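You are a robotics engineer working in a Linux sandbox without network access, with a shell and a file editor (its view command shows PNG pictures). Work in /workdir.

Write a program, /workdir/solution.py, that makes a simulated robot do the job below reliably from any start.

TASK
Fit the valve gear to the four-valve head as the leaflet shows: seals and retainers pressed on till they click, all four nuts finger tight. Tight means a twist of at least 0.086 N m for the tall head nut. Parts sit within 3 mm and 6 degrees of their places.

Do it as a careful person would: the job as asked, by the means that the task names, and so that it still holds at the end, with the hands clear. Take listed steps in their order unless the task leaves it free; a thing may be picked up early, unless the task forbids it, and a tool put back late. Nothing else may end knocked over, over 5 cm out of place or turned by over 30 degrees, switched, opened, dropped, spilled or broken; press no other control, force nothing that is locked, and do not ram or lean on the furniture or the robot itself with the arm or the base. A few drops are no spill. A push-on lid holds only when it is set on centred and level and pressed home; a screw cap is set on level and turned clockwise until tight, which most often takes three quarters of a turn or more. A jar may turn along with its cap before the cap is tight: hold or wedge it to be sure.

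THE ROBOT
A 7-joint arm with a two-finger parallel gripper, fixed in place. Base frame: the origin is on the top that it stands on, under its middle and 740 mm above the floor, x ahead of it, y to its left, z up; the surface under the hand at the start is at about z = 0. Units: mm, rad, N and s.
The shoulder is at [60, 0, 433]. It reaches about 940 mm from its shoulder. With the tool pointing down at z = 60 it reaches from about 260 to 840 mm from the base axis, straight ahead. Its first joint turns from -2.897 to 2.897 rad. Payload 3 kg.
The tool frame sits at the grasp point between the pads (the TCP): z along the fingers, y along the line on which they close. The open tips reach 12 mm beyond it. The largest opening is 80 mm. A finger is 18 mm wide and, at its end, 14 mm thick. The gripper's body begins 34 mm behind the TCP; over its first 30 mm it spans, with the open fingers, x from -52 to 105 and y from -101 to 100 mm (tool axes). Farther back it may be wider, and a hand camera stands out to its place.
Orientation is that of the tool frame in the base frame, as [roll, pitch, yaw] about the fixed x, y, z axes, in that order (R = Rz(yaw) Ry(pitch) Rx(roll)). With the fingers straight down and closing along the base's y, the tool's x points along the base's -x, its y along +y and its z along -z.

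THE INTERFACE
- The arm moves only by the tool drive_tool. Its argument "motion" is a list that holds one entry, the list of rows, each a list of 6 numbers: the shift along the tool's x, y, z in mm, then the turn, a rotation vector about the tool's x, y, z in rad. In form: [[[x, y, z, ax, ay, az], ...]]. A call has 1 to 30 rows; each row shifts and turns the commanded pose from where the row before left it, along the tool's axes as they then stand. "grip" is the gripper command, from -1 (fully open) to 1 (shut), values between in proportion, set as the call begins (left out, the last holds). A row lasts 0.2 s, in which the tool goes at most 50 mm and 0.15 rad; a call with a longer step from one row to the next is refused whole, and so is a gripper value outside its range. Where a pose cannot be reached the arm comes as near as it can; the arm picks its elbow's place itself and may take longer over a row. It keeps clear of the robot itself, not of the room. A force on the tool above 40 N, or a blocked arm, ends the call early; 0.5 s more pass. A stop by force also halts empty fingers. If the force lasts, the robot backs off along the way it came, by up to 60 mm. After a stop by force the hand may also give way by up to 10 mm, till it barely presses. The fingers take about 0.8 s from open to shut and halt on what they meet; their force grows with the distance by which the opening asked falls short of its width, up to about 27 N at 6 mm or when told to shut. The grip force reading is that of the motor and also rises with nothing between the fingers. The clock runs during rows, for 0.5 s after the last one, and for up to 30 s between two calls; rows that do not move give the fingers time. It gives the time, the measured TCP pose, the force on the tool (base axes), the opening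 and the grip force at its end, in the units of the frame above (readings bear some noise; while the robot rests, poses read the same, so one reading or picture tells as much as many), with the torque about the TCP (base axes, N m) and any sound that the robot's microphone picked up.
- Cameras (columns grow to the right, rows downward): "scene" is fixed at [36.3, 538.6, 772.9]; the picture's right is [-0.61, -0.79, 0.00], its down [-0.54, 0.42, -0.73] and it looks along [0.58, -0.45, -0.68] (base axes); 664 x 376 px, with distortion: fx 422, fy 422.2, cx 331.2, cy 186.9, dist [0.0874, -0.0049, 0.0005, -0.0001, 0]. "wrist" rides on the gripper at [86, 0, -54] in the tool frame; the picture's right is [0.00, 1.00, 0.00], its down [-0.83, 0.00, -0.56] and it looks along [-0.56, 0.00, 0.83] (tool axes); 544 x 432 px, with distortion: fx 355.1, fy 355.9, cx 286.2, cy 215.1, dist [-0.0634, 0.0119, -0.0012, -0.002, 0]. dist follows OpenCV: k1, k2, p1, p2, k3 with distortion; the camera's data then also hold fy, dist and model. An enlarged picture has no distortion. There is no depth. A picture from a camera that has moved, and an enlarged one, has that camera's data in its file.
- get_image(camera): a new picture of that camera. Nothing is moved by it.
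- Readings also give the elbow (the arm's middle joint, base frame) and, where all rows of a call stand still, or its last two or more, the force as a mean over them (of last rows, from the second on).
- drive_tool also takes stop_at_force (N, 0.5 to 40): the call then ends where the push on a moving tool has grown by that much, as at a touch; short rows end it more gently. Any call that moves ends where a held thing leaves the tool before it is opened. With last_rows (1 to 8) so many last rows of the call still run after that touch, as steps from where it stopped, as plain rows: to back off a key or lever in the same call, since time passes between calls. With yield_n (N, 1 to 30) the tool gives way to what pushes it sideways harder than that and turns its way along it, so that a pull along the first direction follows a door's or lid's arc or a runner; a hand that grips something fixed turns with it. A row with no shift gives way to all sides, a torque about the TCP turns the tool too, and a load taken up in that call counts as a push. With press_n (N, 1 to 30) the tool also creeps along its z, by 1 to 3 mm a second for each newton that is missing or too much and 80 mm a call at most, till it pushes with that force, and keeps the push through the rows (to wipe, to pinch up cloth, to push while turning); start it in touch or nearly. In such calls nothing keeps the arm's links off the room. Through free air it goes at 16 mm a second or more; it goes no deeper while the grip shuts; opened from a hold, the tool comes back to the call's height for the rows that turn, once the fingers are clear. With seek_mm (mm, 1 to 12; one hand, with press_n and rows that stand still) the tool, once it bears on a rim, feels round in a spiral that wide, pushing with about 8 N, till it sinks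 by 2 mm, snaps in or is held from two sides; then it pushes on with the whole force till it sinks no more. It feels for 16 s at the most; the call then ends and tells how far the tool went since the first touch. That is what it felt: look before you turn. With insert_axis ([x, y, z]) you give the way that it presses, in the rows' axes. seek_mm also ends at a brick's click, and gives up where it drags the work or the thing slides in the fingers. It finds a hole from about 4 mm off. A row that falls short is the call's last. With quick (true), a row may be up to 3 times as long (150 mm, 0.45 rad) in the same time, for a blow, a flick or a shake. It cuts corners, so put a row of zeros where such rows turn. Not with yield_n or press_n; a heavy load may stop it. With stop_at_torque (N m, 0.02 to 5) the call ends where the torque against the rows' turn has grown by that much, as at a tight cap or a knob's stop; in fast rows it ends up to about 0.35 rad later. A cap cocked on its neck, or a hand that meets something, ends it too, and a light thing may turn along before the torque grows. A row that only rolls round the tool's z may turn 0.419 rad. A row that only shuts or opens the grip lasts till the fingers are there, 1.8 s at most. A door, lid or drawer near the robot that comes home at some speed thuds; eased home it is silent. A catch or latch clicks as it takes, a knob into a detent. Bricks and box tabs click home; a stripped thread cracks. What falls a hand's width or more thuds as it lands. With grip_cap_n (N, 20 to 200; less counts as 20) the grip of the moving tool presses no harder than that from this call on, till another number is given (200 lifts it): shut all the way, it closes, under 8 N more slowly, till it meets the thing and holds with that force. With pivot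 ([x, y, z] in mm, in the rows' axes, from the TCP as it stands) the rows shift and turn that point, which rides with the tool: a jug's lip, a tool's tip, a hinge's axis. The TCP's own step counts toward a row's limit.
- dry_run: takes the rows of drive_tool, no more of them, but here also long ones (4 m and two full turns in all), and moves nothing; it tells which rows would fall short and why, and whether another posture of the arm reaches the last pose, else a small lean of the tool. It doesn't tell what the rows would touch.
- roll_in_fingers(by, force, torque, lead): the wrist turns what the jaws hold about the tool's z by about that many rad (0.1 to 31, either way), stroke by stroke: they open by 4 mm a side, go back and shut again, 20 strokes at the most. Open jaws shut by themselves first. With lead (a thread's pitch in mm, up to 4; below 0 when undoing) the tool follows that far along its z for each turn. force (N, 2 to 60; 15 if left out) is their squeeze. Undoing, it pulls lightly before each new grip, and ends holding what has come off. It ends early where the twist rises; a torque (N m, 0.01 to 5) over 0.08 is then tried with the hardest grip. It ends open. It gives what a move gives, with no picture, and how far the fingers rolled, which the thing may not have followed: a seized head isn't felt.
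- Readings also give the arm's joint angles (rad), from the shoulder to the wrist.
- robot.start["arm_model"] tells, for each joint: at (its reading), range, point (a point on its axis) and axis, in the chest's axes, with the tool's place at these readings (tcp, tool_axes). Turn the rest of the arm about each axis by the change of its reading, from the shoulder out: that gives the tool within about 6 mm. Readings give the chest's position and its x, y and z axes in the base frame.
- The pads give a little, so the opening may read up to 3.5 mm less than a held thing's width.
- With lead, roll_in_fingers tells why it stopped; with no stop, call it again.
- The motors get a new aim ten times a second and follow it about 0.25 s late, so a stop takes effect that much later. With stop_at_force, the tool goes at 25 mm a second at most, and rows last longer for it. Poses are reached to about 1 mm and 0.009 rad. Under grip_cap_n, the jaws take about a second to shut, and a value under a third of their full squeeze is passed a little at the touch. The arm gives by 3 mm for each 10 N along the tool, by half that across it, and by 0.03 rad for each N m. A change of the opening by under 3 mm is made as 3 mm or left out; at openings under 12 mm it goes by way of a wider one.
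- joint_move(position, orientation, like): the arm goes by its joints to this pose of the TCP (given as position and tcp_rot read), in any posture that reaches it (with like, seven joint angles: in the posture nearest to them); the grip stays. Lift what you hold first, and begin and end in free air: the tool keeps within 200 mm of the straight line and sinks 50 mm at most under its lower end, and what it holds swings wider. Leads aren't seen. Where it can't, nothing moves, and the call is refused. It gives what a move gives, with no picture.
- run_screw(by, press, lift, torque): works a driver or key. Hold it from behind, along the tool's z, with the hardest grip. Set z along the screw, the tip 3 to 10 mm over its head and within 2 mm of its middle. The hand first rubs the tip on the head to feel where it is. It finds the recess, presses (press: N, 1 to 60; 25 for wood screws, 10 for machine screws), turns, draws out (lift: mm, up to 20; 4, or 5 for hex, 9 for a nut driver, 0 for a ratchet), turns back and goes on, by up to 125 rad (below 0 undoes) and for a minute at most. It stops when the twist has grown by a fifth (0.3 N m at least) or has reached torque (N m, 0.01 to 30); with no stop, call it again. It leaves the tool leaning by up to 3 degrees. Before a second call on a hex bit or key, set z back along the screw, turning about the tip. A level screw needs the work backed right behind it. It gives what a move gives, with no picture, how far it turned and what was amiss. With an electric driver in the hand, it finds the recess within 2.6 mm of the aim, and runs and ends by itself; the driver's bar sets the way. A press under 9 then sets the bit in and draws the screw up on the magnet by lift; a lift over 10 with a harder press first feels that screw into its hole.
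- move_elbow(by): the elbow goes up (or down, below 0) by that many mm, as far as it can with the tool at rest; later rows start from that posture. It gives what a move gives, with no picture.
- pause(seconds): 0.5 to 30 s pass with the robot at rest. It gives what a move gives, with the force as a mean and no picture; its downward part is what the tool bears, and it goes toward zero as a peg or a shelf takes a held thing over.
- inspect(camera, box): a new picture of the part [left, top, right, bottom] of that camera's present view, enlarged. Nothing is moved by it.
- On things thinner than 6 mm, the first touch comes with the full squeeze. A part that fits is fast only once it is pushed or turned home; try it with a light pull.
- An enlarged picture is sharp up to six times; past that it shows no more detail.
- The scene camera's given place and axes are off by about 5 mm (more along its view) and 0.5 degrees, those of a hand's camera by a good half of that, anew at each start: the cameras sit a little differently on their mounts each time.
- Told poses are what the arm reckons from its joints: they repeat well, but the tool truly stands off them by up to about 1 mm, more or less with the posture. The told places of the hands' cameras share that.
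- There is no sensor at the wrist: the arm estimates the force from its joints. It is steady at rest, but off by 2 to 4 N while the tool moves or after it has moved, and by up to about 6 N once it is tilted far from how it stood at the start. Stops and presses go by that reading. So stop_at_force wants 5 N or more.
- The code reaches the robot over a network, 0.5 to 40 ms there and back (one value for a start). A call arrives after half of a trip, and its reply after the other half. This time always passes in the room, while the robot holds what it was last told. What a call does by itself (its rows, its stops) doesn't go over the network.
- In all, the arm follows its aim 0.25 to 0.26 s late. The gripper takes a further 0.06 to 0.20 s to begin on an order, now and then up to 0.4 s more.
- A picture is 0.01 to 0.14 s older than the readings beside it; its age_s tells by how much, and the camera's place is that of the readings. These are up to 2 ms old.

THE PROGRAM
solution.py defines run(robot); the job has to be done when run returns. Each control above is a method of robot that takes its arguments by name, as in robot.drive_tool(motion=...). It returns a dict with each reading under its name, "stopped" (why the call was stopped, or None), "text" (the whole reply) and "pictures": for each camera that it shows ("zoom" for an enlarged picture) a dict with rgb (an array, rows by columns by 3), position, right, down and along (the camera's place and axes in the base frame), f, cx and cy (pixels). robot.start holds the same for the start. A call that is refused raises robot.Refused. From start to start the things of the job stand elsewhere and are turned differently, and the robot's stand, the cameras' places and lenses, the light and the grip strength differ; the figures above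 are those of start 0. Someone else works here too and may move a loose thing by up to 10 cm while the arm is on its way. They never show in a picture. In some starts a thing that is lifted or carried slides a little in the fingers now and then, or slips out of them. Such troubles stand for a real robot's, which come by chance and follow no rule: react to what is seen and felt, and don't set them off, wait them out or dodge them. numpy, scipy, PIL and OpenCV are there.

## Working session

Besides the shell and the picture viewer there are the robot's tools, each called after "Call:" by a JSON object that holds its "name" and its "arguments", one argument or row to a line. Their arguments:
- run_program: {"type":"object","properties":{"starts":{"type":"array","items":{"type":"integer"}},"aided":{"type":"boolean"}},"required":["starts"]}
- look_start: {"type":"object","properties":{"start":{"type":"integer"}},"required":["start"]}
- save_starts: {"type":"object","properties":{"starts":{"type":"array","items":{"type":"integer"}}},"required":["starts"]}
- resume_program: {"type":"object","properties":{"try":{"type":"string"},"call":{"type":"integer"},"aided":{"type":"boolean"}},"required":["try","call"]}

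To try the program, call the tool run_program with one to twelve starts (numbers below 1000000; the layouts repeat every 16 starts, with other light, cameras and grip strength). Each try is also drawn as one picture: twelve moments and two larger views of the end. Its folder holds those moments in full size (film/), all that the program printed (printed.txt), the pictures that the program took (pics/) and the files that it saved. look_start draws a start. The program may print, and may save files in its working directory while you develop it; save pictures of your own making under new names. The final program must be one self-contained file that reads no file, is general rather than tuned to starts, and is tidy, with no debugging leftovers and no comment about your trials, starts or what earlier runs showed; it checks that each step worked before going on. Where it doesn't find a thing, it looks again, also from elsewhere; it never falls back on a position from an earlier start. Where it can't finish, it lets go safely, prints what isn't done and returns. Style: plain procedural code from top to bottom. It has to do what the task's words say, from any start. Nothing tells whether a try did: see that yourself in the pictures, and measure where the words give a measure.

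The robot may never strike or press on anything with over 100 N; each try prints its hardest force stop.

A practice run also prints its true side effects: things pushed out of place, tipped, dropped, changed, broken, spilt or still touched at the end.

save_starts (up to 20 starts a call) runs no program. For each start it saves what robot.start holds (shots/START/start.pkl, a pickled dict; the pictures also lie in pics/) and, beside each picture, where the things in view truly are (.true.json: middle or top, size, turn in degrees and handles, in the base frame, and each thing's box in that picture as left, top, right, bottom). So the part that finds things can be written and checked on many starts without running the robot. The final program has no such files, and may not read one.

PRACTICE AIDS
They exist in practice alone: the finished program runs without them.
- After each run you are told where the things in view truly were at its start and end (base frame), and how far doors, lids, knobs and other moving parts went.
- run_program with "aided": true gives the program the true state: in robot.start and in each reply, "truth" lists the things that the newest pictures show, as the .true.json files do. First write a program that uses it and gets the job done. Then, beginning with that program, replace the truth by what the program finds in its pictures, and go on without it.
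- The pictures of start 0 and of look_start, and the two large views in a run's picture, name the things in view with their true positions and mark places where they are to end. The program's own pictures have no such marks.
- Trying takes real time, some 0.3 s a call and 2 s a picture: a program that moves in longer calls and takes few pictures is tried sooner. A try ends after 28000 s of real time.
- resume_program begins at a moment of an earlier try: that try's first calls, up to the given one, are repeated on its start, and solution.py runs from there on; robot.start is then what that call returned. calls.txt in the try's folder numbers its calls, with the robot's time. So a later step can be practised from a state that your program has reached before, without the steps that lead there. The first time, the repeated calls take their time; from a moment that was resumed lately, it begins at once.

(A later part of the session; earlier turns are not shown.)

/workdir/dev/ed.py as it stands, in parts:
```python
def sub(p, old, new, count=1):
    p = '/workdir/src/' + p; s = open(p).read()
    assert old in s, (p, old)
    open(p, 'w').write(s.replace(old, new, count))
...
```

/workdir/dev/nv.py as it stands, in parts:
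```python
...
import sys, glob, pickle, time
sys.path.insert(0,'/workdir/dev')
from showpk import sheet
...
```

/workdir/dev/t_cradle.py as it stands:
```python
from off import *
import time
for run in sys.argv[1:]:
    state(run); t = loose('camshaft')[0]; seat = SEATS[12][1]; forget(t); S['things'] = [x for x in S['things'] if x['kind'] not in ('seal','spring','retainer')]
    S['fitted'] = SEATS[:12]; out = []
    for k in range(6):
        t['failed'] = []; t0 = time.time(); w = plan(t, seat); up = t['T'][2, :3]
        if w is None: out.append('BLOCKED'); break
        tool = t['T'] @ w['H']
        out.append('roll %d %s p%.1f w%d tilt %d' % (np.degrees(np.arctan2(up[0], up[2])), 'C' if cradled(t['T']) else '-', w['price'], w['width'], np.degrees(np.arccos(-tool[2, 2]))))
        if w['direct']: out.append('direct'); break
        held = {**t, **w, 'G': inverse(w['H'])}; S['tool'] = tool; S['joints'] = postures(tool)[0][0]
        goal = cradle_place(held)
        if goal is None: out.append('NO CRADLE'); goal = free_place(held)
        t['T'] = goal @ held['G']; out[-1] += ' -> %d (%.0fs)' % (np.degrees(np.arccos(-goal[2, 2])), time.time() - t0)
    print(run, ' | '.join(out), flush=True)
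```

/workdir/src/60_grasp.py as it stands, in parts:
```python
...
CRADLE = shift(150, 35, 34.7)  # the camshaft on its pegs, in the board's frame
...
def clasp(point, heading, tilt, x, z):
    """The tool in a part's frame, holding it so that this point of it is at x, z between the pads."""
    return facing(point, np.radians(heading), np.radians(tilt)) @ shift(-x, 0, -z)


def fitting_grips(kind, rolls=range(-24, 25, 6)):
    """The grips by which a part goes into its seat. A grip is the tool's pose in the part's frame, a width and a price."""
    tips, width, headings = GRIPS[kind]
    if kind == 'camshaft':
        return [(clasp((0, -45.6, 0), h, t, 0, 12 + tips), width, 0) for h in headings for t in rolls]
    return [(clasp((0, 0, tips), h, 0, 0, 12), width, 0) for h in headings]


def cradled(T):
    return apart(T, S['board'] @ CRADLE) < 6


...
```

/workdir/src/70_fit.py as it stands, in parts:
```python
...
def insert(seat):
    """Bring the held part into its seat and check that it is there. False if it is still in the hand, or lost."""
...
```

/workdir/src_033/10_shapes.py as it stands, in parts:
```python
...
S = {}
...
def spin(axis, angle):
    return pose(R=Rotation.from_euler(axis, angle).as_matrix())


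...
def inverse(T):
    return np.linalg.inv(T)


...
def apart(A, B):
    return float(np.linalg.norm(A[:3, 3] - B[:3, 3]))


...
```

```bash
cd /workdir && diff src_033/60_grasp.py src/60_grasp.py; cat dev/off.py; cat src/30_robot.py
```

```text
7a8
> CRADLE = shift(150, 35, 34.7)  # the camshaft on its pegs, in the board's frame
23a25,28
> def cradled(T):
>     return apart(T, S['board'] @ CRADLE) < 6
> 
> 
27c32,35
<         return [(H, width, 4) for H, width, _ in fitting_grips(kind, range(0, 360, 5))]
---
>         at_end, across = (4, 7) if cradled(T) else (7, 4)  # a finger on either side keeps it from rolling away
>         return ([(H, width, at_end) for H, width, _ in fitting_grips(kind, range(0, 360, 5))]
>                 + [(spin('y', a) @ clasp((0, 0, 0), h, t, 0, z), 26, across) for a in np.radians(range(0, 360, 10))
>                    for h in (90, 270) for t in range(-50, 51, 5) for z in (4, 7, 10)])
30c38
<                 for h in (0, 90, 180, 270) for t in range(-50, 51, 10) for z in (7, 9)]
---
>                 for h in (0, 90, 180, 270) for t in range(-50, 51, 5) for z in (7, 9)]
44,48c52
<     """Grips from any side and with less room to spare, for a part that has to be got out of a tight place."""
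<     if kind not in SMALL:
<         centre, rolls, width = ((0, 0, 0), np.radians(range(0, 360, 10)), 26) if kind == 'camshaft' else ((0, 0, 34), [0], 14)
<         return [(spin('y', a) @ clasp(centre, h, t, 0, z), width, 7)
<                 for a in rolls for h in (90, 270) for t in range(-50, 51, 5) for z in (4, 7, 10)]
---
>     """Grips from any side and with less room to spare, for a small part that has to be got out of a tight place."""
76a81,82
>     if thing['kind'] == 'camshaft' and not cradled(T):
>         price += 10 * (1 - tools[:, 2, 2] ** 2)
108c114
<             todo = lean / 40 + (row[:, 1] / 0.1) ** 2
---
>             todo = lean / 40 + (row[:, 1] / 0.1) ** 2 + tilt ** 2
141c147
<     for source, worth_trying in ((turning_grips, 4), (freeing_grips, 11)):
---
>     for source, worth_trying in ((turning_grips, 4), (freeing_grips, 11 if kind in SMALL else np.inf)):
179c185
<     S['lost'] = thing['kind'], thing['T'][:3, 3]
---
>     S['lost'][thing['kind']] = thing['T'][:3, 3]
219a226,234
> def draw_out(corners):
>     """Draw a held part with these corners sideways from under the robot's stand, whose top overhangs the bench."""
>     sides = STAND[0][0][:4]
>     ways = 20 - (corners @ sides[:, :3].T - sides[:, 3]).min(0)
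>     if ways.min() > 0:
>         log('  draw out', ways)  #D
>         drive(pose(sides[ways.argmin(), :3] * ways.min()) @ S['aim'], step=5, stop_at_force=12)
> 
> 
227,228c242,243
<     drive(shift(z=20) @ goal)
<     settle(goal, step=3, stop_at_force=10)
---
>     if drive(shift(z=20) @ goal, step=5, stop_at_force=10):
>         settle(goal, step=3, stop_at_force=10)
238a254,255
>                 if S['held']:
>                     draw_out(corners_of(kind, S['tool'] @ G))
287a305,317
> def cradle_place(held):
>     """A tool pose that lays the camshaft on its pegs with the lobes as far up as can be, or None."""
>     rolls = np.radians(np.tile(range(-180, 180, 5), 2))
>     poses = S['board'] @ CRADLE @ np.array([spin('z', np.pi * (k >= 72)) @ spin('y', a) for k, a in enumerate(rolls)])
>     tools, centre = poses @ inverse(held['G']), poses[0, :3, 3]
>     Q, price = reachable(tools)
>     price += 1.5 * np.abs(rolls) + 6 * tools[:, 2, 1] ** 2 + 0.2 * np.abs(Q - S['joints']).max(1)
>     free = headroom(relief(obstacles(), centre, 300, 2, 6, 3), tools, hand_points(opening(held['width']), 5)) > 0
>     free &= headroom(relief(loose_shapes(), centre, 100, 2, 3, 0), poses, surface(MODELS['shaft']['solids'], 5)) > 0
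>     price[~free | (tools[:, 2, 2] > -0.62)] = np.inf
>     return tools[price.argmin()] if np.isfinite(price.min()) else None
> 
> 
315a346,347
>     if kind == 'camshaft':
>         price += 3 * np.abs((inverse(S['board']) @ tools @ G)[:, 0, 1])  # so that it would roll along the board, not off it
338,339c370,372
<     for _ in range(3):
<         goal = free_place(held)
---
>     for again in range(3):
>         goal = cradle_place(held) if held['kind'] == 'camshaft' and not again else None
>         goal = free_place(held) if goal is None else goal
351,353c384,386
<         drive(shift(z=9) @ goal)
<         drive(shift(z=-1) @ goal, step=2.5, stop_at_force=8)
<     thing, S['lost'] = add(held['kind'], S['tool'] @ held['G'], tries=held['tries'] + 1), None
---
>         drive(shift(z=-1) @ goal, step=3, stop_at_force=8)
>     thing = add(held['kind'], S['tool'] @ held['G'], tries=held['tries'] + 1)
>     S['lost'].pop(held['kind'], None)
"""offline helpers: load saved debug pictures into the program's state"""
import sys, glob, pickle, os, re
sys.path.insert(0, '/workdir')
import numpy as np, cv2
import solution as P
from solution import *
P.log = lambda *a: None
P.save = lambda *a, **k: None
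TRUTH = pickle.load(open('/workdir/data/truth.pkl', 'rb'))
NAMES = {'valve spring':'spring','camshaft':'camshaft','hollow dowel':'dowel','rocker carrier':'carrier','stem seal':'seal','spring retainer':'retainer','tall head nut':'nut'}
_cur = [None]
def state(run, name='survey'):
    restore(None, '/workdir/runs/%s/%s.pkl' % (run, name)); _cur[0] = run
def load(f, kind=None, near=None):
    run = f.split('/')[-2]
    if _cur[0] != run: state(run)
    d, poses = pickle.load(open(f, 'rb'))
    S.update({k: v for k, v in d['state'].items() if v is not None}); S['gap'] = d['gap']; S['tool'] = d['tool']
    S['things'] = [dict(kind=k, T=T, share=1, tries=0) for k, T in d['things']]
    S['held'] = d['held'] and dict(kind=d['held'][0], G=d['held'][1])
    pic = dict(rgb=cv2.imdecode(d['jpg'], 1), f=d['f'], c=d['c'], T=d['T'], tool=d['tool'], screens=placed(hand_solids(d['gap']), d['tool']))
    return pic, poses
def nearest(kind, p, within=30):
    c = [t for t in S['things'] if t['kind'] == kind and np.linalg.norm(t['T'][:3, 3] - p) < within]
    return min(c, key=lambda t: np.linalg.norm(t['T'][:3, 3] - p)) if c else None
def truth(f, kind, p):
    s = int(re.search(r'start(\d+)', f).group(1)) % 16
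    c = [t for t in TRUTH[s] if NAMES.get(t['name']) == kind]
    return min(c, key=lambda t: np.linalg.norm(np.array(t['centre']) - p)) if c else None
def sheet(ims, cols=4, scale=0.7, out='/tmp/m.png'):
    ims = [cv2.resize(i, None, fx=scale, fy=scale, interpolation=cv2.INTER_AREA) for i in ims]
    h, w = max(i.shape[0] for i in ims), max(i.shape[1] for i in ims)
    M = np.zeros((h * ((len(ims) + cols - 1) // cols), w * min(cols, len(ims)), 3), np.uint8)
    for j, i in enumerate(ims): M[j // cols * h:j // cols * h + i.shape[0], j % cols * w:j % cols * w + i.shape[1]] = i
    cv2.imwrite(out, M[..., ::-1])
def label(im, text):
    im = im.copy(); cv2.putText(im, text, (4, 20), 0, 0.6, (255, 255, 0), 2); return im
# ---------------------------------------------------------------- the robot

def note(reply):
    """Keep the readings of a reply, and notice if the held part is gone."""
    S['tool'] = pose(reply['position'], Rotation.from_euler('xyz', reply['tcp_rot']).as_matrix())
    S['joints'], S['gap'] = np.array(reply['joint angles'], float), reply['finger_gap']
    S['force'] = np.linalg.norm(reply['force'])
    S['clicked'] |= any(word in str(reply.get('heard')) for word in ('snap', 'click'))
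    if reply['stopped'] or reply.get('heard'): brief(reply, '    !')  #D
    if S['held'] and S['gap'] < S['held']['empty']:
        S['lost'][S['held']['kind']] = (S['tool'] @ S['held']['G'])[:3, 3]
        log('SLIP', 'since', round(reply['t'] - S['lifted'], 1), 'at', apply(inverse(S['head']), S['lost'][S['held']['kind']]))  #D
        S['held'] = None
    S['t'] = reply['t']  #D
    return reply


def told_camera(picture):
    axes = np.c_[picture['right'], picture['down'], picture['along']]
    return pose(picture['position'], Rotation.from_matrix(axes).as_matrix())


def begin(robot):
    S.update(robot=robot, held=None, lost={}, clicked=False, jammed=False, things=[], fitted=[], used=[], refuted=[], doubts=[])
    start = note({'stopped': None, **robot.start})
    arm, chest = start['arm_model'], np.array(start['chest position'], float)
    S.update(aim=S['tool'], lens=start['pictures']['wrist'])
    S['mount'] = S['camera'] = inverse(S['tool']) @ told_camera(S['lens'])
    S['arm'] = dict(at=np.array(arm['at']), range=np.array(arm['range']), point=np.array(arm['point']) + chest,
                    axis=unit(np.array(arm['axis'], float)), tcp=np.array(arm['tcp']) + chest,
                    R=Rotation.from_matrix(np.array(arm['tool_axes']).T).as_matrix())


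def forward(Q):
    """For each set of joint angles: the tool's place and axes, and each joint's place and axis."""
    arm, Q = S['arm'], np.atleast_2d(Q)
    R, t, points, axes = np.tile(np.eye(3), (len(Q), 1, 1)), np.zeros((len(Q), 3)), [], []
    for j in range(7):
        points.append(R @ arm['point'][j] + t)
        axes.append(R @ arm['axis'][j])
        R = R @ twist(np.outer(Q[:, j] - arm['at'][j], arm['axis'][j]))
        t = points[-1] - R @ arm['point'][j]
    return R @ arm['tcp'] + t, R @ arm['R'], np.stack(points, 1), np.stack(axes, 1)


def postures(tools, Q=None, rounds=40):
    """Joint angles for each tool pose, and whether they reach it."""
    tools = np.reshape(tools, (-1, 4, 4))
    p, R = tools[:, :3, 3], tools[:, :3, :3]
    lo, hi = S['arm']['range'].T + [[0.08], [-0.08]]
    if Q is None:
        Q = np.tile([0, 0.5, 0, 2.1, 0, 0.7, 0], (len(p), 1))
        Q[:, 0] = np.arctan2(p[:, 1], p[:, 0] - 60)
        Q[:, 6] = (Q[:, 0] - np.arctan2(-R[:, 0, 1], R[:, 1, 1]) + 1.25 * np.pi) % (2 * np.pi) - 1.25 * np.pi
    Q = np.clip(np.broadcast_to(Q, (len(p), 7)), lo, hi)
    for _ in range(rounds):
        t, T, points, axes = forward(Q)
        e = np.c_[(p - t) / 300, rotvec(R @ T.transpose(0, 2, 1))]
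        J = np.concatenate([np.cross(axes, t[:, None] - points) / 300, axes], 2).transpose(0, 2, 1)
        J2 = J * (np.where((Q <= lo) | (Q >= hi), 0.05, 1) * [1, 1, 0.15, 1, 1, 1, 1])[:, None]
        J2 = J2.transpose(0, 2, 1)
        d = (J2 @ np.linalg.solve(J @ J2 + 3e-4 * np.eye(6), e[..., None]))[..., 0]
        Q = np.clip(Q + d / np.maximum(1, np.abs(d).max(1) / 0.35)[:, None], lo, hi)
    return Q, np.linalg.norm(e, axis=1) < 3e-3


def blend(A, B, share):
    return pose(A[:3, 3] + (B[:3, 3] - A[:3, 3]) * share, A[:3, :3] @ twist(rotvec(A[:3, :3].T @ B[:3, :3]) * share))


def drive(*goals, step=40.0, turn=0.14, gap=None, **options):
    """Move the tool straight through the goals. False if it was stopped."""
    way = [S['aim']]
    for goal in goals:
        start, n = way[-1], int(max(1, np.ceil(apart(way[-1], goal) / step), np.ceil(askew(way[-1], goal) / turn)))
        way += [blend(start, goal, k / n) for k in range(1, n + 1)]
    moves = [inverse(A) @ B for A, B in zip(way, way[1:])]
    rows = [[float(v) for v in (*D[:3, 3], *rotvec(D[:3, :3]))] for D in moves]
    if gap is not None:
        options['grip'] = float(1 - np.clip(gap, 0, 80) / 40)
    for i in range(0, len(rows), 30):
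        why = note(S['robot'].drive_tool(motion=[rows[i:i + 30]], **options))['stopped']
        if why:
            break
    S['aim'] = way[-1]
    if why and "row's line" in why:
        span = (way[-1] - way[0])[:3, 3]
        S['aim'] = blend(way[0], way[-1], (S['tool'] - way[0])[:3, 3] @ span / (span @ span + 1e-9))
    elif why or S['force'] < 4 and (apart(S['aim'], S['tool']) > 4 or askew(S['aim'], S['tool']) > 0.04):
        if not why: log('    resync', vec(inverse(S['aim']) @ S['tool']))  #D
        S['aim'] = S['tool']
    return not why


def settle(goal, **options):
    """Go to a pose exactly. The joints stick, so a miss is taken out by short nudges past the goal."""
    free = drive(goal, **options)
    for k in range(5):
        miss = (goal - S['tool'])[:3, 3]
        if not free or not 0.45 < np.linalg.norm(miss * (1, 1, 0.7)) < 4:
            break
        S['aim'] = blend(S['aim'], S['tool'], 0.25)
        nudge = pose(0.4 * miss + unit(miss) * (0.4 + 0.1 * k)) @ goal
        free = drive(nudge, nudge, goal)
    return free


def jaws(gap):
    return drive(S['aim'], gap=gap)


def rise(height, step=15, **options):
    """Go straight up, if the tool is lower than this."""
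    return S['aim'][2, 3] >= height or drive(pose((*S['aim'][:2, 3], height), S['aim'][:3, :3]), step=step, **options)


def swing(goal, joints):
    """Go to a pose by the joints, into the given posture."""
    orientation = Rotation.from_matrix(goal[:3, :3]).as_euler('xyz').tolist()
    try:
        why = note(S['robot'].joint_move(position=goal[:3, 3].tolist(), orientation=orientation, like=joints.tolist()))['stopped']
    except S['robot'].Refused:
        return False
    S['aim'] = S['tool'] if why else goal
    return not why


def hand_solids(gap):
    """The fingers and the hand's body, in the tool frame."""
    pad = [(-8.77, -5.4), (8.77, -5.4), (8.77, 9), (5.8, 12), (-5.8, 12), (-8.77, 9)]
    out = [block(-25, 25, -101, 101, -104, -34)]
    for s in (-1, 1):
        y = s * gap / 2
        out += [loft(*([(x, y + s * d, z) for x, z in pad] for d in (0, 14.3))),
                loft(*([(-10.5, y + s * a, z), (10.5, y + s * a, z), (10.5, y + s * b, z), (-10.5, y + s * b, z)]
                       for a, b, z in ((8, 15, -5.4), (11.6, 26.3, -23)))),
                block(-10.5, 10.5, y + s * 11.6, y + s * 26.3, -34, -23)]
    return [piece[1:] for piece in out]


def pixel(point):
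    """Where the hand camera's present view has this point, and its pixels per mm there."""
    lens, c = S['lens'], apply(inverse(S['tool'] @ S['camera']), point)
    xy = c[:2] / max(c[2], 1)
    r2 = min(xy @ xy, 1.5)
    xy = xy * (1 + lens['dist'][0] * r2 + lens['dist'][1] * r2 ** 2)
    return xy * (lens['f'], lens['fy']) + (lens['cx'], lens['cy']), lens['f'] / max(c[2], 1)


def enlarge(uv, zoom):
    """A picture of a part of the hand camera's view."""
    whole = np.array(S['lens']['rgb'].shape[1::-1], float)
    corner = np.clip(np.asarray(uv) - whole / zoom / 2, 0, whole - whole / zoom)
    reply = S['robot'].inspect(camera='wrist', box=[int(v) for v in (*corner, *(corner + whole / zoom))])
    picture = reply['pictures']['zoom']
    tool = told_camera(picture) @ inverse(S['mount'])
    return dict(rgb=picture['rgb'], f=picture['f'], c=np.array([picture['cx'], picture['cy']]), T=tool @ S['camera'],
                tool=tool, screens=placed(hand_solids(S['gap']), tool))


def photo(point, span):
    """A picture that covers about this many mm around the point."""
    uv, scale = pixel(point)
    return enlarge(uv, np.clip(S['lens']['rgb'].shape[0] / (span * scale), 1.02, 6))


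def calibrate():
    """Find where the hand camera truly sits, from its view of the open finger pads."""
    pics = [enlarge(pixel(apply(S['tool'], (0, s * 44, 0)))[0], 3.6) for s in (-1, 1)]
    pics = [{**pic, 'T': S['camera'], 'screens': []} for pic in pics]
    _, share, T = search(pads_model(80), [shift(z=z) for z in np.arange(-9, 10, 1.5)], pics, 12,
                         [1.5, 1, 0.7, 0.4, 0.25, 0.15, 0.15], keep=13, density=4, freedom=(5, 5, 5, 0.02, 0.02, 0.02))
    if share > 0.6:
        S['camera'] = pose((-0.2, 0.15, 0.25), twist((-0.0011, -0.0012, -0.0025))) @ inverse(T) @ S['camera']
    return share > 0.6


def viewpoint(target, heading, tilt, distance):
    """The tool pose from which the camera looks at the target from that far."""
    T = facing(target, heading, tilt)
    return T @ pose(-S['camera'][:3, 3] - S['camera'][:3, 2] * distance)
```

```bash
cd /workdir && cat src/10_shapes.py src/40_scene.py src/45_ways.py
```

```text
"""Fit the valve gear to the four-valve head: seals, springs, retainers, camshaft, dowels, carrier, nuts.

Everything is located by matching edge models to the hand camera's pictures. Lengths are in mm, angles in rad,
poses are 4 x 4 matrices in the base frame unless said otherwise.
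"""
import cv2
import numpy as np
from scipy.spatial.transform import Rotation

S = {}


# ---------------------------------------------------------------- poses

def pose(p=(0, 0, 0), R=np.eye(3)):
    T = np.eye(4)
    T[:3, :3], T[:3, 3] = R, p
    return T


def shift(x=0.0, y=0.0, z=0.0):
    return pose((x, y, z))


def spin(axis, angle):
    return pose(R=Rotation.from_euler(axis, angle).as_matrix())


def twist(vector):
    return Rotation.from_rotvec(vector).as_matrix()


def rotvec(R):
    return Rotation.from_matrix(R).as_rotvec()


def inverse(T):
    return np.linalg.inv(T)


def apply(T, P):
    return np.asarray(P, float) @ T[:3, :3].T + T[:3, 3]


def unit(v):
    return v / (np.linalg.norm(v, axis=-1, keepdims=True) + 1e-12)


def angle(a, b):
    return float(np.arccos(np.clip(unit(np.asarray(a, float)) @ unit(np.asarray(b, float)), -1, 1)))


def apart(A, B):
    return float(np.linalg.norm(A[:3, 3] - B[:3, 3]))


def askew(A, B):
    return float(np.linalg.norm(rotvec(A[:3, :3].T @ B[:3, :3])))


def bearing(T):
    return float(np.arctan2(T[1, 0], T[0, 0]))


def facing(p, heading, tilt=0.0):
    """Tool pose with the fingers down and the camera looking along the heading; a positive tilt raises the camera."""
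    return pose(p) @ spin('z', heading) @ spin('y', np.pi + tilt)


# ---------------------------------------------------------------- edge models

def loft(lo, hi, rims=(1, 1), sides=True, T=np.eye(4)):
    """A convex solid between two like polygons: its edges (ends, face normals, sharpness), face planes and corners."""
    lo, hi = apply(T, lo), apply(T, hi)
    mid = (lo.mean(0) + hi.mean(0)) / 2
    lo2, hi2 = np.roll(lo, -1, 0), np.roll(hi, -1, 0)
    side = unit(np.cross(hi2 - lo, hi - lo2))
    side *= np.sign(np.sum(side * (lo + hi2 - 2 * mid), 1))[:, None]
    up = unit(np.cross(lo - lo.mean(0), lo2 - lo.mean(0)).sum(0))
    up = np.tile(up * np.sign(up @ (hi.mean(0) - mid)), (len(lo), 1))
    before = np.roll(side, 1, 0)
    sharp = np.sum(side * before, 1) < 0.7
    groups = [(lo, lo2, side, -up, sharp | True), (hi, hi2, side, up, sharp | True), (lo, hi, side, before, sharp)]
    edges = [np.c_[g] for g, wanted in zip(groups, (*rims, sides)) if wanted]
    normals = np.r_[side, -up[:1], up[:1]]
    planes = np.c_[normals, np.sum(normals * np.r_[lo, lo[:1], hi[:1]], 1)]
    return np.concatenate(edges + [np.zeros((0, 13))]), planes, np.r_[lo, hi]


def level(outline, z):
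    return np.c_[outline, np.full(len(outline), float(z))]


def circle(r, at=(0, 0), n=32):
    a = np.arange(n) * 2 * np.pi / n
    return np.c_[at[0] + r * np.cos(a), at[1] + r * np.sin(a)]


def rounded(a, b, r):
    t = np.linspace(0, np.pi / 2, 7)
    return np.concatenate([np.c_[sx * (a - r) + r * np.cos(t + k * np.pi / 2), sy * (b - r) + r * np.sin(t + k * np.pi / 2)]
                           for k, (sx, sy) in enumerate([(1, 1), (-1, 1), (-1, -1), (1, -1)])])


def prism(outline, z0, z1, **kw):
    return loft(level(outline, z0), level(outline, z1), **kw)


def cone(r0, z0, r1, z1, at=(0, 0), n=32, **kw):
    return loft(level(circle(r0, at, n), z0), level(circle(r1, at, n), z1), **kw)


def rod(r, z0, z1, at=(0, 0), n=32, **kw):
    return cone(r, z0, r, z1, at, n, **kw)


def block(x0, x1, y0, y1, z0, z1, **kw):
    return prism([(x0, y0), (x1, y0), (x1, y1), (x0, y1)], z0, z1, **kw)


def lathe(*profile):
    return [cone(r0, z0, r1, z1, rims=(k == 0 or profile[k - 1][1] == z0, 1))
            for k, ((r0, z0), (r1, z1)) in enumerate(zip(profile, profile[1:])) if z1 > z0]


def line(points, normal, closed=False, T=np.eye(4)):
    """An edge on a face, such as the rim of a hole."""
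    P = apply(T, points)
    a, b = (P, np.roll(P, -1, 0)) if closed else (P[:-1], P[1:])
    n = np.tile(T[:3, :3] @ normal, (len(a), 1))
    return np.c_[a, b, n, n, np.ones(len(a))], None, None


def ring(r, z, side=1, at=(0, 0)):
    return line(level(circle(r, at), z), (0, 0, side), True)


def model(pieces, step=1.0):
    E = np.concatenate([p[0] for p in pieces])
    count = np.maximum(1, np.round(np.linalg.norm(E[:, 3:6] - E[:, :3], axis=1) / step)).astype(int)
    i = np.repeat(np.arange(len(E)), count)
    t = (np.concatenate([np.arange(c) for c in count]) + 0.5) / count[i]
    E, span = E[i], (E[:, 3:6] - E[:, :3])[i]
    return dict(P=E[:, :3] + span * t[:, None], D=span / count[i, None], N1=E[:, 6:9], N2=E[:, 9:12], sharp=E[:, 12] > 0,
                solids=[p[1:] for p in pieces if p[1] is not None])


def placed(solids, T):
    """The solids (planes, corners) of a model at a pose."""
    out = []
    for planes, corners in solids:
        n = planes[:, :3] @ T[:3, :3].T
        out.append((np.c_[n, planes[:, 3] + n @ T[:3, 3]], apply(T, corners)))
    return out


STEMS = [(33, 15), (33, -15), (-33, 15), (-33, -15)]
STUDS = [(23, 44), (-23, -44), (23, -44), (-23, 44)]
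BOARD_TOP, PLATE_TOP, FLOOR_TOP, HEAD_LIFT = 12.0, 22.15, 66.65, 0.65  # over the table
BEARING_TOP, STEM_TOP, STUD_TOP = 89.0, 110.0, 121.0  # in the head's frame


def head_model():
    """The head on its plate: x points to the dark port, the camshaft's gear belongs at -y."""
    out = [block(-87, 87, -79, 79, 12, 21.5, rims=(0, 1), sides=False),
           prism(rounded(56, 68, 16), 21.5, 66, rims=(0, 0), sides=False),
           line(level(rounded(56, 68, 16), 70.65), (0, 0, 1), True),
           line(level(rounded(52.2, 64.2, 12.5), 70.65), (0, 0, 1), True)]
    for s in (-1, 1):
        out += [rod(15, 50, 70, rims=(0, 0), sides=False, T=shift(z=44) @ spin('y', s * np.pi / 2)),
                block(-13, 13, s * 36, s * 52, 66, 77, rims=(0, 0), sides=False)]
    for at in STEMS:
        out += [ring(12.5, 66, at=at), rod(8, 66, 69, at, rims=(0, 1)), rod(5, 69, 76, at, rims=(0, 1)),
                rod(2.45, 76, 109, at, rims=(0, 0)), cone(2.45, 109, 1.65, STEM_TOP, at, rims=(0, 1))]
    for at in STUDS:
        sx, sy = np.sign(at)
        out += [rod(3.75, BEARING_TOP, 119.55, at, rims=(sx != sy, 0)), cone(3.75, 119.55, 2.77, STUD_TOP, at, rims=(0, 1)),
                block(sx * 13.1, sx * 32, sy * 36, sy * 52, 66, BEARING_TOP, rims=(0, 1), sides=False),
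                ring(4.2, 21.5, at=(sx * 78, sy * 70))]
    return model(out + [ring(6.1, BEARING_TOP, at=at) for at in STUDS[:2]])


def camshaft_model(lobed=True):
    """The shaft lies along y with the gear at -y; the lobes' noses point up and outwards."""
    along = spin('x', -np.pi / 2)
    back, nose = np.linspace(0.88, 2 * np.pi - 0.88, 17), np.linspace(-0.88, 0.88, 6)
    lobe = np.r_[np.c_[11 * np.cos(back), 11 * np.sin(back)], np.c_[9.6 + 4.9 * np.cos(nose), 4.9 * np.sin(nose)]]
    out = [rod(7.95, -54, 38.3, rims=(0, 0), T=along), rod(17, -59, -53.9, T=along)]
    for s in (-1, 1):
        out += [rod(12.85, s * 38.3, s * 49.7, T=along), rod(15.1, s * 32.25, s * 35.3, T=along),
                prism(lobe if lobed else circle(11), s * 4.9, s * 17.1, T=along @ spin('z', s * 0.9 - np.pi / 2))]
    return model(out)


def carrier_model():
    """The origin is in the middle of the face that sits on the bearings."""
    out = [block(-8.55, 8.55, -27.7, 27.7, 23.8, 39, rims=(0, 1)), block(-8.5, 8.5, -37.3, 37.3, 18, 23.8, rims=(0, 1))]
    for s in (-1, 1):
        fork = [(s * 9, -8.7), (s * 30, -19.15), (s * 30, 19.15), (s * 9, 8.7)]
        out += [block(-32, 32, s * 35.9, s * 52, 0, 22.9), prism(fork, 23, 28.7, rims=(0, 0), sides=False),
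                line(level(fork[:2], 28.7), (0, 0, 1)), line(level(fork[2:], 28.7), (0, 0, 1))]
    for at in STEMS:
        out += [rod(4.55, 28.7, 31.8, at, n=6, rims=(0, 1)), rod(2.2, 31.8, 34.2, at, n=16, rims=(0, 1))]
    return model(out + [ring(4.5, 22.9, at=at) for at in STUDS])


def board_model():
    """The board with its cleats and pegs, in the frame of the head that it carries."""
    out = [block(-349.2, 349.2, -149, 129, -1, BOARD_TOP, rims=(0, 1), sides=False)]
    out += [block(x - 2.8, x + 2.8, y - 4.9, y + 4.9, BOARD_TOP, 24.2, rims=(0, 1)) for x in (138, 162) for y in (-9, 79)]
    for s in (-1, 1):
        out += [block(s * 88.7, s * 98.4, -24.7, 24.7, BOARD_TOP, 19, rims=(0, 1)),
                block(-30, 30, s * 80.7, s * 90.2, BOARD_TOP, 19, rims=(0, 1))]
    return model(out, 2)


def leaflet_model():
    """The leaning card with the room behind it. The origin is in the middle of its foot."""
    lean = spin('x', np.pi / 3)
    frames = [line([(d - 210, d, 0), (210 - d, d, 0), (210 - d, 315 - e, 0), (d - 210, 315 - e, 0)], (0, 0, 1), True, lean)
              for d, e in ((0, 0), (5.5, 33))]
    side = [(0, 0), (157.5, 272.8), (165, 272.8), (165, 0)]
    return model(frames + [loft(*([(x, y, z) for y, z in side] for x in (-210, 210)), rims=(0, 0), sides=False)], 4)


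def pads_model(gap):
    """The edges of the finger pads that the hand camera sees, in the tool frame."""
    out = []
    for s in (-1, 1):
        T = shift(y=s * gap / 2) @ np.diag([1.0, s, 1, 1])
        out += [line([(8.77, 0.5, -5.4), (8.77, 8.9, -5.4)], (1, 0, -1), T=T),
                line([(8.77, 9.42, -4.7), (8.77, 9.47, 8)], (1, 0, 0), T=T),
                line(level([(8.77, 0), (2.22, 0), (0, 1.55), (-2.22, 0), (-8.77, 0), (-8.77, 7.9)], -5.4), (0, 0, -1), T=T),
                line([(8.77, 0, -5.4), (8.77, 0, 1.15), (8.77, 1.55, 3.37), (8.77, 0, 5.6), (8.77, 0, 8)], (1, 0, 0), T=T),
                line([(7.3, 1, 10.96), (7.3, 8.4, 10.96)], (1, 0, 1), T=T),
                line([(8.77, 14.34, -3.9), (8.77, 14.18, 8)], (1, 0, 0), T=T)]
    return model(out, 0.5)


MODELS = dict(
    head=head_model(), board=board_model(), leaflet=leaflet_model(),
    camshaft=camshaft_model(), shaft=camshaft_model(False), carrier=carrier_model(),
    seal=model(lathe((6.5, -6), (6.5, 1), (5.2, 2.8), (5.2, 3.45), (5.6, 3.45), (5.6, 4.2), (5, 4.2), (5, 5.35), (4.4, 6))
               + [ring(2.72, 6), ring(5.2, -6, -1)], 0.6),
    spring=model([rod(11.2, -15.6, 15.6), ring(8.2, 15.6), ring(8.2, -15.6, -1)], 0.8),
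    retainer=model(lathe((7, -6), (7.8, -5.2), (7.8, -3), (11, -3), (11, 0.5), (6.5, 1.25), (6.5, 6))
                   + [ring(2.72, 6), ring(3.57, -6, -1)], 0.6),
    dowel=model(lathe((5.5, -8), (6, -7.45), (6, 7.45), (5.5, 8)) + [ring(4.7, 8), ring(4.7, -8, -1)], 0.6),
    nut=model([rod(8.15, -8, -6.45), rod(7.5, -6.45, 8, n=6, rims=(0, 1)), ring(4.3, 8), ring(4.3, -8, -1)], 0.6))
MODELS['coil'] = model([rod(11.2, -15.6, 15.6)], 0.8)
MODELS['coil']['sharp'][:] = False
STAND = [block(-200, 148, -132, 219, 0, 101)[1:], rod(85, 100, 330, (55, 0), 12)[1:]]
RIM = [block(*box, 66, 70.7)[1:] for s in (-1, 1) for box in ((s * 52, s * 56, -60, 60), (-48, 48, s * 64, s * 68))]


# ---------------------------------------------------------------- finding the board, the head and the leaflet

def straightened(picture):
    """A whole picture of a camera, without its lens's distortion."""
    K = np.array([[picture['f'], 0, picture['cx']], [0, picture['f'], picture['cy']], [0, 0, 1]])
    lens = K.copy()
    lens[1, 1] = picture['fy']
    return dict(rgb=cv2.undistort(picture['rgb'], lens, np.array(picture['dist']), None, K), f=picture['f'], c=K[:2, 2],
                T=told_camera(picture), screens=[])


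def colours(pic, P):
    """The picture's log colours at a grid of points, and which of the points it shows."""
    uv, depth = project(pic, P.reshape(-1, 3))
    rgb = sample(pic['rgb'], np.clip(uv, -9, 9999).reshape(*P.shape[:2], 2))
    seen = np.all((uv > 0) & (uv < np.array(pic['rgb'].shape[1::-1]) - 1), 1) & (depth > 50)
    return np.log(rgb.astype(np.float32) + 8), seen.reshape(P.shape[:2]) & rgb.any(2)


def spot_board(pics):
    """The rough pose of the wooden board with the head's red plate in its middle, up to half a turn."""
    xs, ys = np.arange(-300, 1100, 5.0), np.arange(-1000, 1000, 5.0)
    P = np.dstack([*np.meshgrid(xs, ys), np.full((len(ys), len(xs)), 14.0)])
    wood, red, count = np.zeros((3, len(ys), len(xs)), np.float32)
    for pic in pics:
        L, seen = colours(pic, P)
        if seen.any():
            L = cv2.GaussianBlur(L, (3, 3), 0)
            warm, yellow = ((d - np.median(d[seen])) for d in (L[..., 0] - L[..., 1], L[..., 1] - L[..., 2]))
            wood += seen * np.where((yellow > 0.12) & (warm > 0.03) & (warm < 0.35), 1, -0.5)
            red += seen * (warm > 0.25) * (yellow < 0.12)
            count += seen
    X, Y = np.meshgrid(*[np.arange(-90, 91) * 5.0] * 2)
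    found = []
    for a in np.radians(np.arange(0, 180, 2.5)):
        u, v = np.abs(X * np.cos(a) + Y * np.sin(a)), np.abs(Y * np.cos(a) - X * np.sin(a))
        plate, board, border = (u < 90) & (v < 90), (u < 355) & (v < 143), (u < 385) & (v < 173)
        worth = sum(cv2.filter2D(m / np.maximum(count, 1), -1, k.astype(np.float32), borderType=cv2.BORDER_CONSTANT)
                    for m, k in ((wood, 2.0 * board - border - plate), (red, 3.0 * plate)))
        _, best, _, (i, j) = cv2.minMaxLoc(worth)
        found.append((best, shift(xs[i], ys[j], HEAD_LIFT) @ spin('z', a)))
    return max(found, key=lambda c: c[0])[1]


def match_head(rough, pic):
    """The head's pose, turned so that x points to its dark port, or None."""
    _, share, T = search(MODELS['head'], [rough @ spin('z', a) for a in (-0.08, 0, 0.08)], [pic], 45,
                         [2, 1.5, 1, 0.6, 0.4, 0.3], keep=3, density=1.5, freedom=(20, 20, 0.3, 0.001, 0.001, 0.2))
    port = np.array([[(x, y, 44 + np.sqrt(15 ** 2 - y ** 2)) for x in (66, 67.5, 69)] for y in range(-8, 9, 2)])
    dark, bright = (np.median(colours(pic, apply(T, port * (s, 1, 1)))[0]) for s in (1, -1))
    if share < 0.55 or abs(bright - dark) < 0.2:
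        return None
    return T if dark < bright else T @ spin('z', np.pi)


def match_leaflet(pics):
    """The leaflet's pose behind the board, or None."""
    M, fits = MODELS['leaflet'], []
    guesses = [S['board'] @ shift(x, 220) @ spin('z', a) for x in (-120, 0, 120) for a in np.arange(-0.35, 0.36, 0.05)]
    for pic in pics:
        T = search(M, guesses, [pic], 90, [8, 6, 4], keep=4, density=0.35, freedom=(30, 30, 0.01, 1e-4, 1e-4, 0.1))[2]
        for d in (-8, -4, 0, 4, 8):
            fits.append(fit(M, T @ shift(y=d), pics, [6, 4, 2, 1], (20, 20, 0.01, 1e-4, 1e-4, 0.05)))
    found, total, T = max(((*agreement(M, T, pics, 1.0), T) for T in fits), key=lambda c: c[0] - 0.3 * c[1])
    return T if found > 0.35 * total + 50 else None


# ---------------------------------------------------------------- keeping clear

def shapes(kind, T):
    return placed(MODELS[kind]['solids'], T)


def fitted_shapes():
    return [solid for kind, seat in S['fitted'] for solid in shapes(kind, S['head'] @ seat)]


def loose_shapes(but=None):
    return [solid for thing in S['things'] if thing is not but for solid in shapes(thing['kind'], thing['T'])]


def fixtures():
    """The solids of all that stands higher than the board and stays where it is."""
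    return shapes('head', S['head']) + placed(RIM, S['head']) + shapes('leaflet', S['leaflet']) + STAND + fitted_shapes()


def obstacles(but=None):
    return fixtures() + shapes('board', S['board']) + loose_shapes(but)


def relief(solids, centre, half, cell, wider, higher):
    """A height map of the table with the solids on it, each made wider and higher by a margin."""
    n = int(half / cell)
    corner = np.asarray(centre[:2]) - n * cell
    heights = np.full((2 * n + 1,) * 2, higher, np.float32)
    for planes, corners in solids:
        lo = np.maximum((corners.min(0)[:2] - 1.5 * wider - corner) / cell, 0).astype(int)
        hi = np.minimum((corners.max(0)[:2] + 1.5 * wider - corner) / cell + 2, 2 * n + 1).astype(int)
        if np.all(hi > lo):
            nx, ny, nz, d = planes.T
            x, y = (corner[k] + cell * np.arange(lo[k], hi[k]) for k in (0, 1))
            room = d + wider * np.hypot(nx, ny) + higher * np.abs(nz) - x[:, None, None] * nx - y[:, None] * ny
            up = nz > -1e-4
            top, bottom = (room[..., up] / np.maximum(nz[up], 1e-4)).min(2), (room[..., ~up] / nz[~up]).max(2)
            patch = heights[lo[0]:hi[0], lo[1]:hi[1]]
            np.maximum(patch, np.where(top > bottom, top, -99), out=patch, casting='unsafe')
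    return heights, corner, cell


def above(chart, P):
    heights, corner, cell = chart
    i = np.clip((P[..., :2] - corner) / cell + 0.5, 0, len(heights) - 1).astype(np.int16)
    return P[..., 2] - heights[i[..., 0], i[..., 1]]


def headroom(chart, tools, points):
    """How high each tool pose keeps these points of the tool over a height map."""
    chunks = [tools[i:i + 100] for i in range(0, len(tools), 100)]
    return np.concatenate([above(chart, points @ T[:, :3, :3].transpose(0, 2, 1) + T[:, None, :3, 3]).min(1) for T in chunks] + [[]])


def surface(solids, spacing):
    """Points all over the solids' surfaces."""
    out = []
    for planes, corners in solids:
        axes = [np.linspace(a, b, int((b - a) / spacing) + 2) for a, b in zip(corners.min(0), corners.max(0))]
        grid = np.stack(np.meshgrid(*axes), -1).reshape(-1, 3)
        depth = (grid @ planes[:, :3].T - planes[:, 3]).max(1)
        out += [grid[(depth < 1e-6) & (depth > -0.6 * spacing)], corners]
    return np.concatenate(out)


def hand_points(gap, spacing):
    """The fingers, the hand's body, its camera and the wrist as points in the tool frame."""
    camera = [(25, -46), (74, -60), (100, -47), (115, -70), (92, -89), (25, -89)]
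    bulk = [block(-24, 24, -104, 104, -50, -32), block(-34, 34, -104, 104, -108, -50), block(-55, -24, -20, 20, -88, -44.5),
            loft(*([(x, y, z) for x, z in camera[1:5]] for y in (-18, 18))), block(24, 90, -18, 18, -92, -58),
            block(-52, 52, -90, 52, -150, -108)]
    return np.r_[surface(hand_solids(gap)[1:], spacing), surface([piece[1:] for piece in bulk], 4 + 1.5 * spacing)]


def reachable(tools):
    """Joint angles for the tool poses, and a price for each: low for an easy posture, endless where there is none."""
    Q, ok = postures(tools)
    _, _, joints, _ = forward(Q)
    arm = np.stack([joints[:, 6], joints[:, 5]] + [joints[:, 5] * k + joints[:, 3] * (1 - k) for k in (0.8, 0.6, 0.4)], 1)
    ok &= above(relief(shapes('leaflet', S['leaflet']) + STAND[:1], (300, 0), 1000, 20, 70, 70), arm).min(1) > 0
    lo, hi = S['arm']['range'].T
    room = np.minimum(Q - lo, hi - Q)
    room[:, 3] = np.minimum(room[:, 3], Q[:, 3] - 0.62)
    price = (np.maximum(0.45 - room, 0) ** 2).sum(1) * 8 + 0.3 * np.abs(Q[:, 2]) + 0.1 * np.abs(Q[:, 4])
    return Q, np.where(ok & (room[:, 3] > 0), price, np.inf)


def travel(goal, gap=None):
    """Go to a pose, or to the nearest height above it, hopping over whatever is in the way. A part is carried low."""
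    Q = postures(goal)[0][0]
    steps = int(max(np.abs(Q - S['joints']).max() / 0.08, apart(goal, S['aim']) / 20)) + 2
    share = np.linspace(0, 1, steps)[:, None]
    p, R, _, _ = forward(S['joints'] + share * (Q - S['joints']))
    p += (1 - share) * (S['aim'][:3, 3] - p[0]) + share * (goal[:3, 3] - p[-1])
    p[:, 2:] = (1 - share) * p[0, 2] + share * p[-1, 2]
    points, held = hand_points(80 if gap else S['gap'], 7), S['held']
    if held:
        points = np.r_[points, surface(shapes(held['kind'], held['G']), 7)]
        p[1:-1, 2] = min(p[0, 2], p[-1, 2])
    way = np.array([S['aim']] + [pose(*step) for step in zip(p[1:-1], R[1:-1])] + [goal])
    heights, corner, cell = relief(obstacles(), (p[0] + p[-1]) / 2, apart(way[0], goal) + 300, 4, 12, 10)
    unseen = 36 if any(kind == 'carrier' for kind, _ in S['fitted']) else 52  # the top of a part that has been moved
    need = p[:, 2] + np.maximum(-headroom((np.maximum(heights, unseen), corner, cell), way, points), 0)
    steps_off = np.abs(np.arange(steps) - np.arange(steps)[:, None])
    way[:, 2, 3] = (need - 25 * np.maximum(steps_off - (need > p[:, 2]), 0)).max(1)
    if not (rise(way[0, 2, 3], 25) and drive(*way[1:], gap=gap)) or S['held'] is not held:
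        return False
    short = apart(S['tool'], way[-1]) > 5 or askew(S['tool'], way[-1]) > 0.04
    if short or not held and way[-1, 2, 3] > 120 and np.abs(Q - S['joints']).max() > 0.6:
        log('    swing', short, S['joints'], Q)  #D
        over = shift(z=max(250 - way[-1, 2, 3], 0) * short) @ way[-1]
        if not (rise(over[2, 3]) and swing(over, postures(over, Q)[0][0]) and drive(way[-1])):
            return False
    S['aim'] = blend(S['aim'], S['tool'], 0.25)
    return S['held'] is held and apart(S['tool'], way[-1]) < 5 and askew(S['tool'], way[-1]) < 0.04


def vantage(target, distance, unlike=(0, 0, -1), by=0.0, headings=None):
    """An easy tool pose from which the camera has a free view of the target, so far off the given direction."""
    headings = np.radians(np.arange(0, 360, 15)) if headings is None else headings
    options = [(h, t, k) for h in headings for t in (-0.25, 0, 0.2, 0.4, 0.59, 0.8) for k in (1, 1.35)]
    tools = np.array([viewpoint(target, h, t, distance * k) for h, t, k in options])
    cameras, solids = tools @ S['camera'], fixtures()
    Q, price = reachable(tools)
    price += [3 * abs(angle(C[:3, 2], unlike) - by) + 3 * (k - 1) for C, (_, _, k) in zip(cameras, options)]
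    price += 0.25 * np.abs(Q - S['joints']).max(1)
    price[headroom(relief(obstacles(), target, 500, 4, 15, 15), tools, hand_points(80, 7)) < 0] = np.inf
    around = np.asarray(target) + level(circle(12, n=6), 0)
    for i in np.argsort(price)[:60]:
        price[i] += hidden(around, cameras[i, :3, 3], [s for s in solids if (s[0][:, :3] @ target - s[0][:, 3]).max() > 14]).sum()
    return tools[price.argmin()] if np.isfinite(price.min()) else None


def view(target, distance, **wishes):
    """Bring the camera to where it sees the target."""
    goal = vantage(target, distance, **wishes)
    return goal is not None and travel(goal, None if S['held'] else 80)
```

```bash
cd /workdir && cat dev/ed.py && cat > /tmp/e.py <<'EOF'
import sys; sys.path.insert(0,'/workdir/dev')
from ed import *
sub('60_grasp.py', '''        at_end, across = (4, 7) if cradled(T) else (7, 4)  # a finger on either side keeps it from rolling away
        return ([(H, width, at_end) for H, width, _ in fitting_grips(kind, range(0, 360, 5))]
                + [(spin('y', a) @ clasp((0, 0, 0), h, t, 0, z), 26, across) for a in np.radians(range(0, 360, 10))
''', '''        return ([(H, width, 4) for H, width, _ in fitting_grips(kind, range(0, 360, 5))]
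                + [(spin('y', a) @ clasp((0, 0, 0), h, t, 0, z), 26, 7) for a in np.radians(range(0, 360, 10))
''')
sub('60_grasp.py', '''    if thing['kind'] == 'camshaft' and not cradled(T):
        price += 10 * (1 - tools[:, 2, 2] ** 2)
''', '''    if thing['kind'] == 'camshaft' and (inverse(S['board']) @ T)[1, 3] < -100:
        price += 10 * (1 - tools[:, 2, 2] ** 2)  # a slanted hand could roll it off the bench
''')
sub('60_grasp.py', "todo = lean / 40 + (row[:, 1] / 0.1) ** 2 + tilt ** 2", "todo = lean / 40 + (row[:, 1] / 0.1) ** 2")
sub('60_grasp.py', '''def cradled(T):
    return apart(T, S['board'] @ CRADLE) < 6


''', '')
EOF
python3 /tmp/e.py && sed -i "s/'C' if cradled(t\['T'\]) else '-'/'C' if apart(t['T'], S['board'] @ CRADLE) < 6 else '(%d %d)' % tuple((inverse(S['board']) @ t['T'])[:2, 3])/" dev/t_cradle.py && ./mk.sh debug && ls runs | grep -E '^03[23]' && cd dev && timeout 560 python3 t_cradle.py 033_start16 033_start17 033_start18 033_start20 033_start21 033_start22
```

```text
def sub(p, old, new, count=1):
    p = '/workdir/src/' + p; s = open(p).read()
    assert old in s, (p, old)
    open(p, 'w').write(s.replace(old, new, count))
def between(p, a, b, new):
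    p = '/workdir/src/' + p; s = open(p).read()
    i = s.index(a); j = s.index(b, i) if b else len(s)
    open(p, 'w').write(s[:i] + new + s[j:])
1844 solution.py
032_start19
032_start3
033_start16
033_start17
033_start18
033_start20
033_start21
033_start22
033_start23
033_start26
033_start27
033_start28
033_start30
033_start35
033_start16 roll 1 (136 -33) p0.1 w26 tilt 8 | direct
033_start17 roll 97 (172 -159) p6.2 w26 tilt 12 -> 14 (1s) | roll 75 C p4.7 w26 tilt 39 -> 9 (1s) | roll 25 C p0.1 w26 tilt 24 | direct
033_start18 roll 15 (182 65) p0.9 w26 tilt 2 | direct
033_start20 roll -169 (141 180) p7.2 w26 tilt 45 | NO CRADLE -> 31 (2s) | roll 113 (225 -80) p6.4 w26 tilt 11 | NO CRADLE -> 49 (2s) | roll 75 (225 -80) p4.3 w26 tilt 50 | direct
033_start21 roll 11 (371 -131) p1.1 w26 tilt 10 | direct
033_start22 roll 10 (371 -48) p1.4 w26 tilt 13 | direct
```

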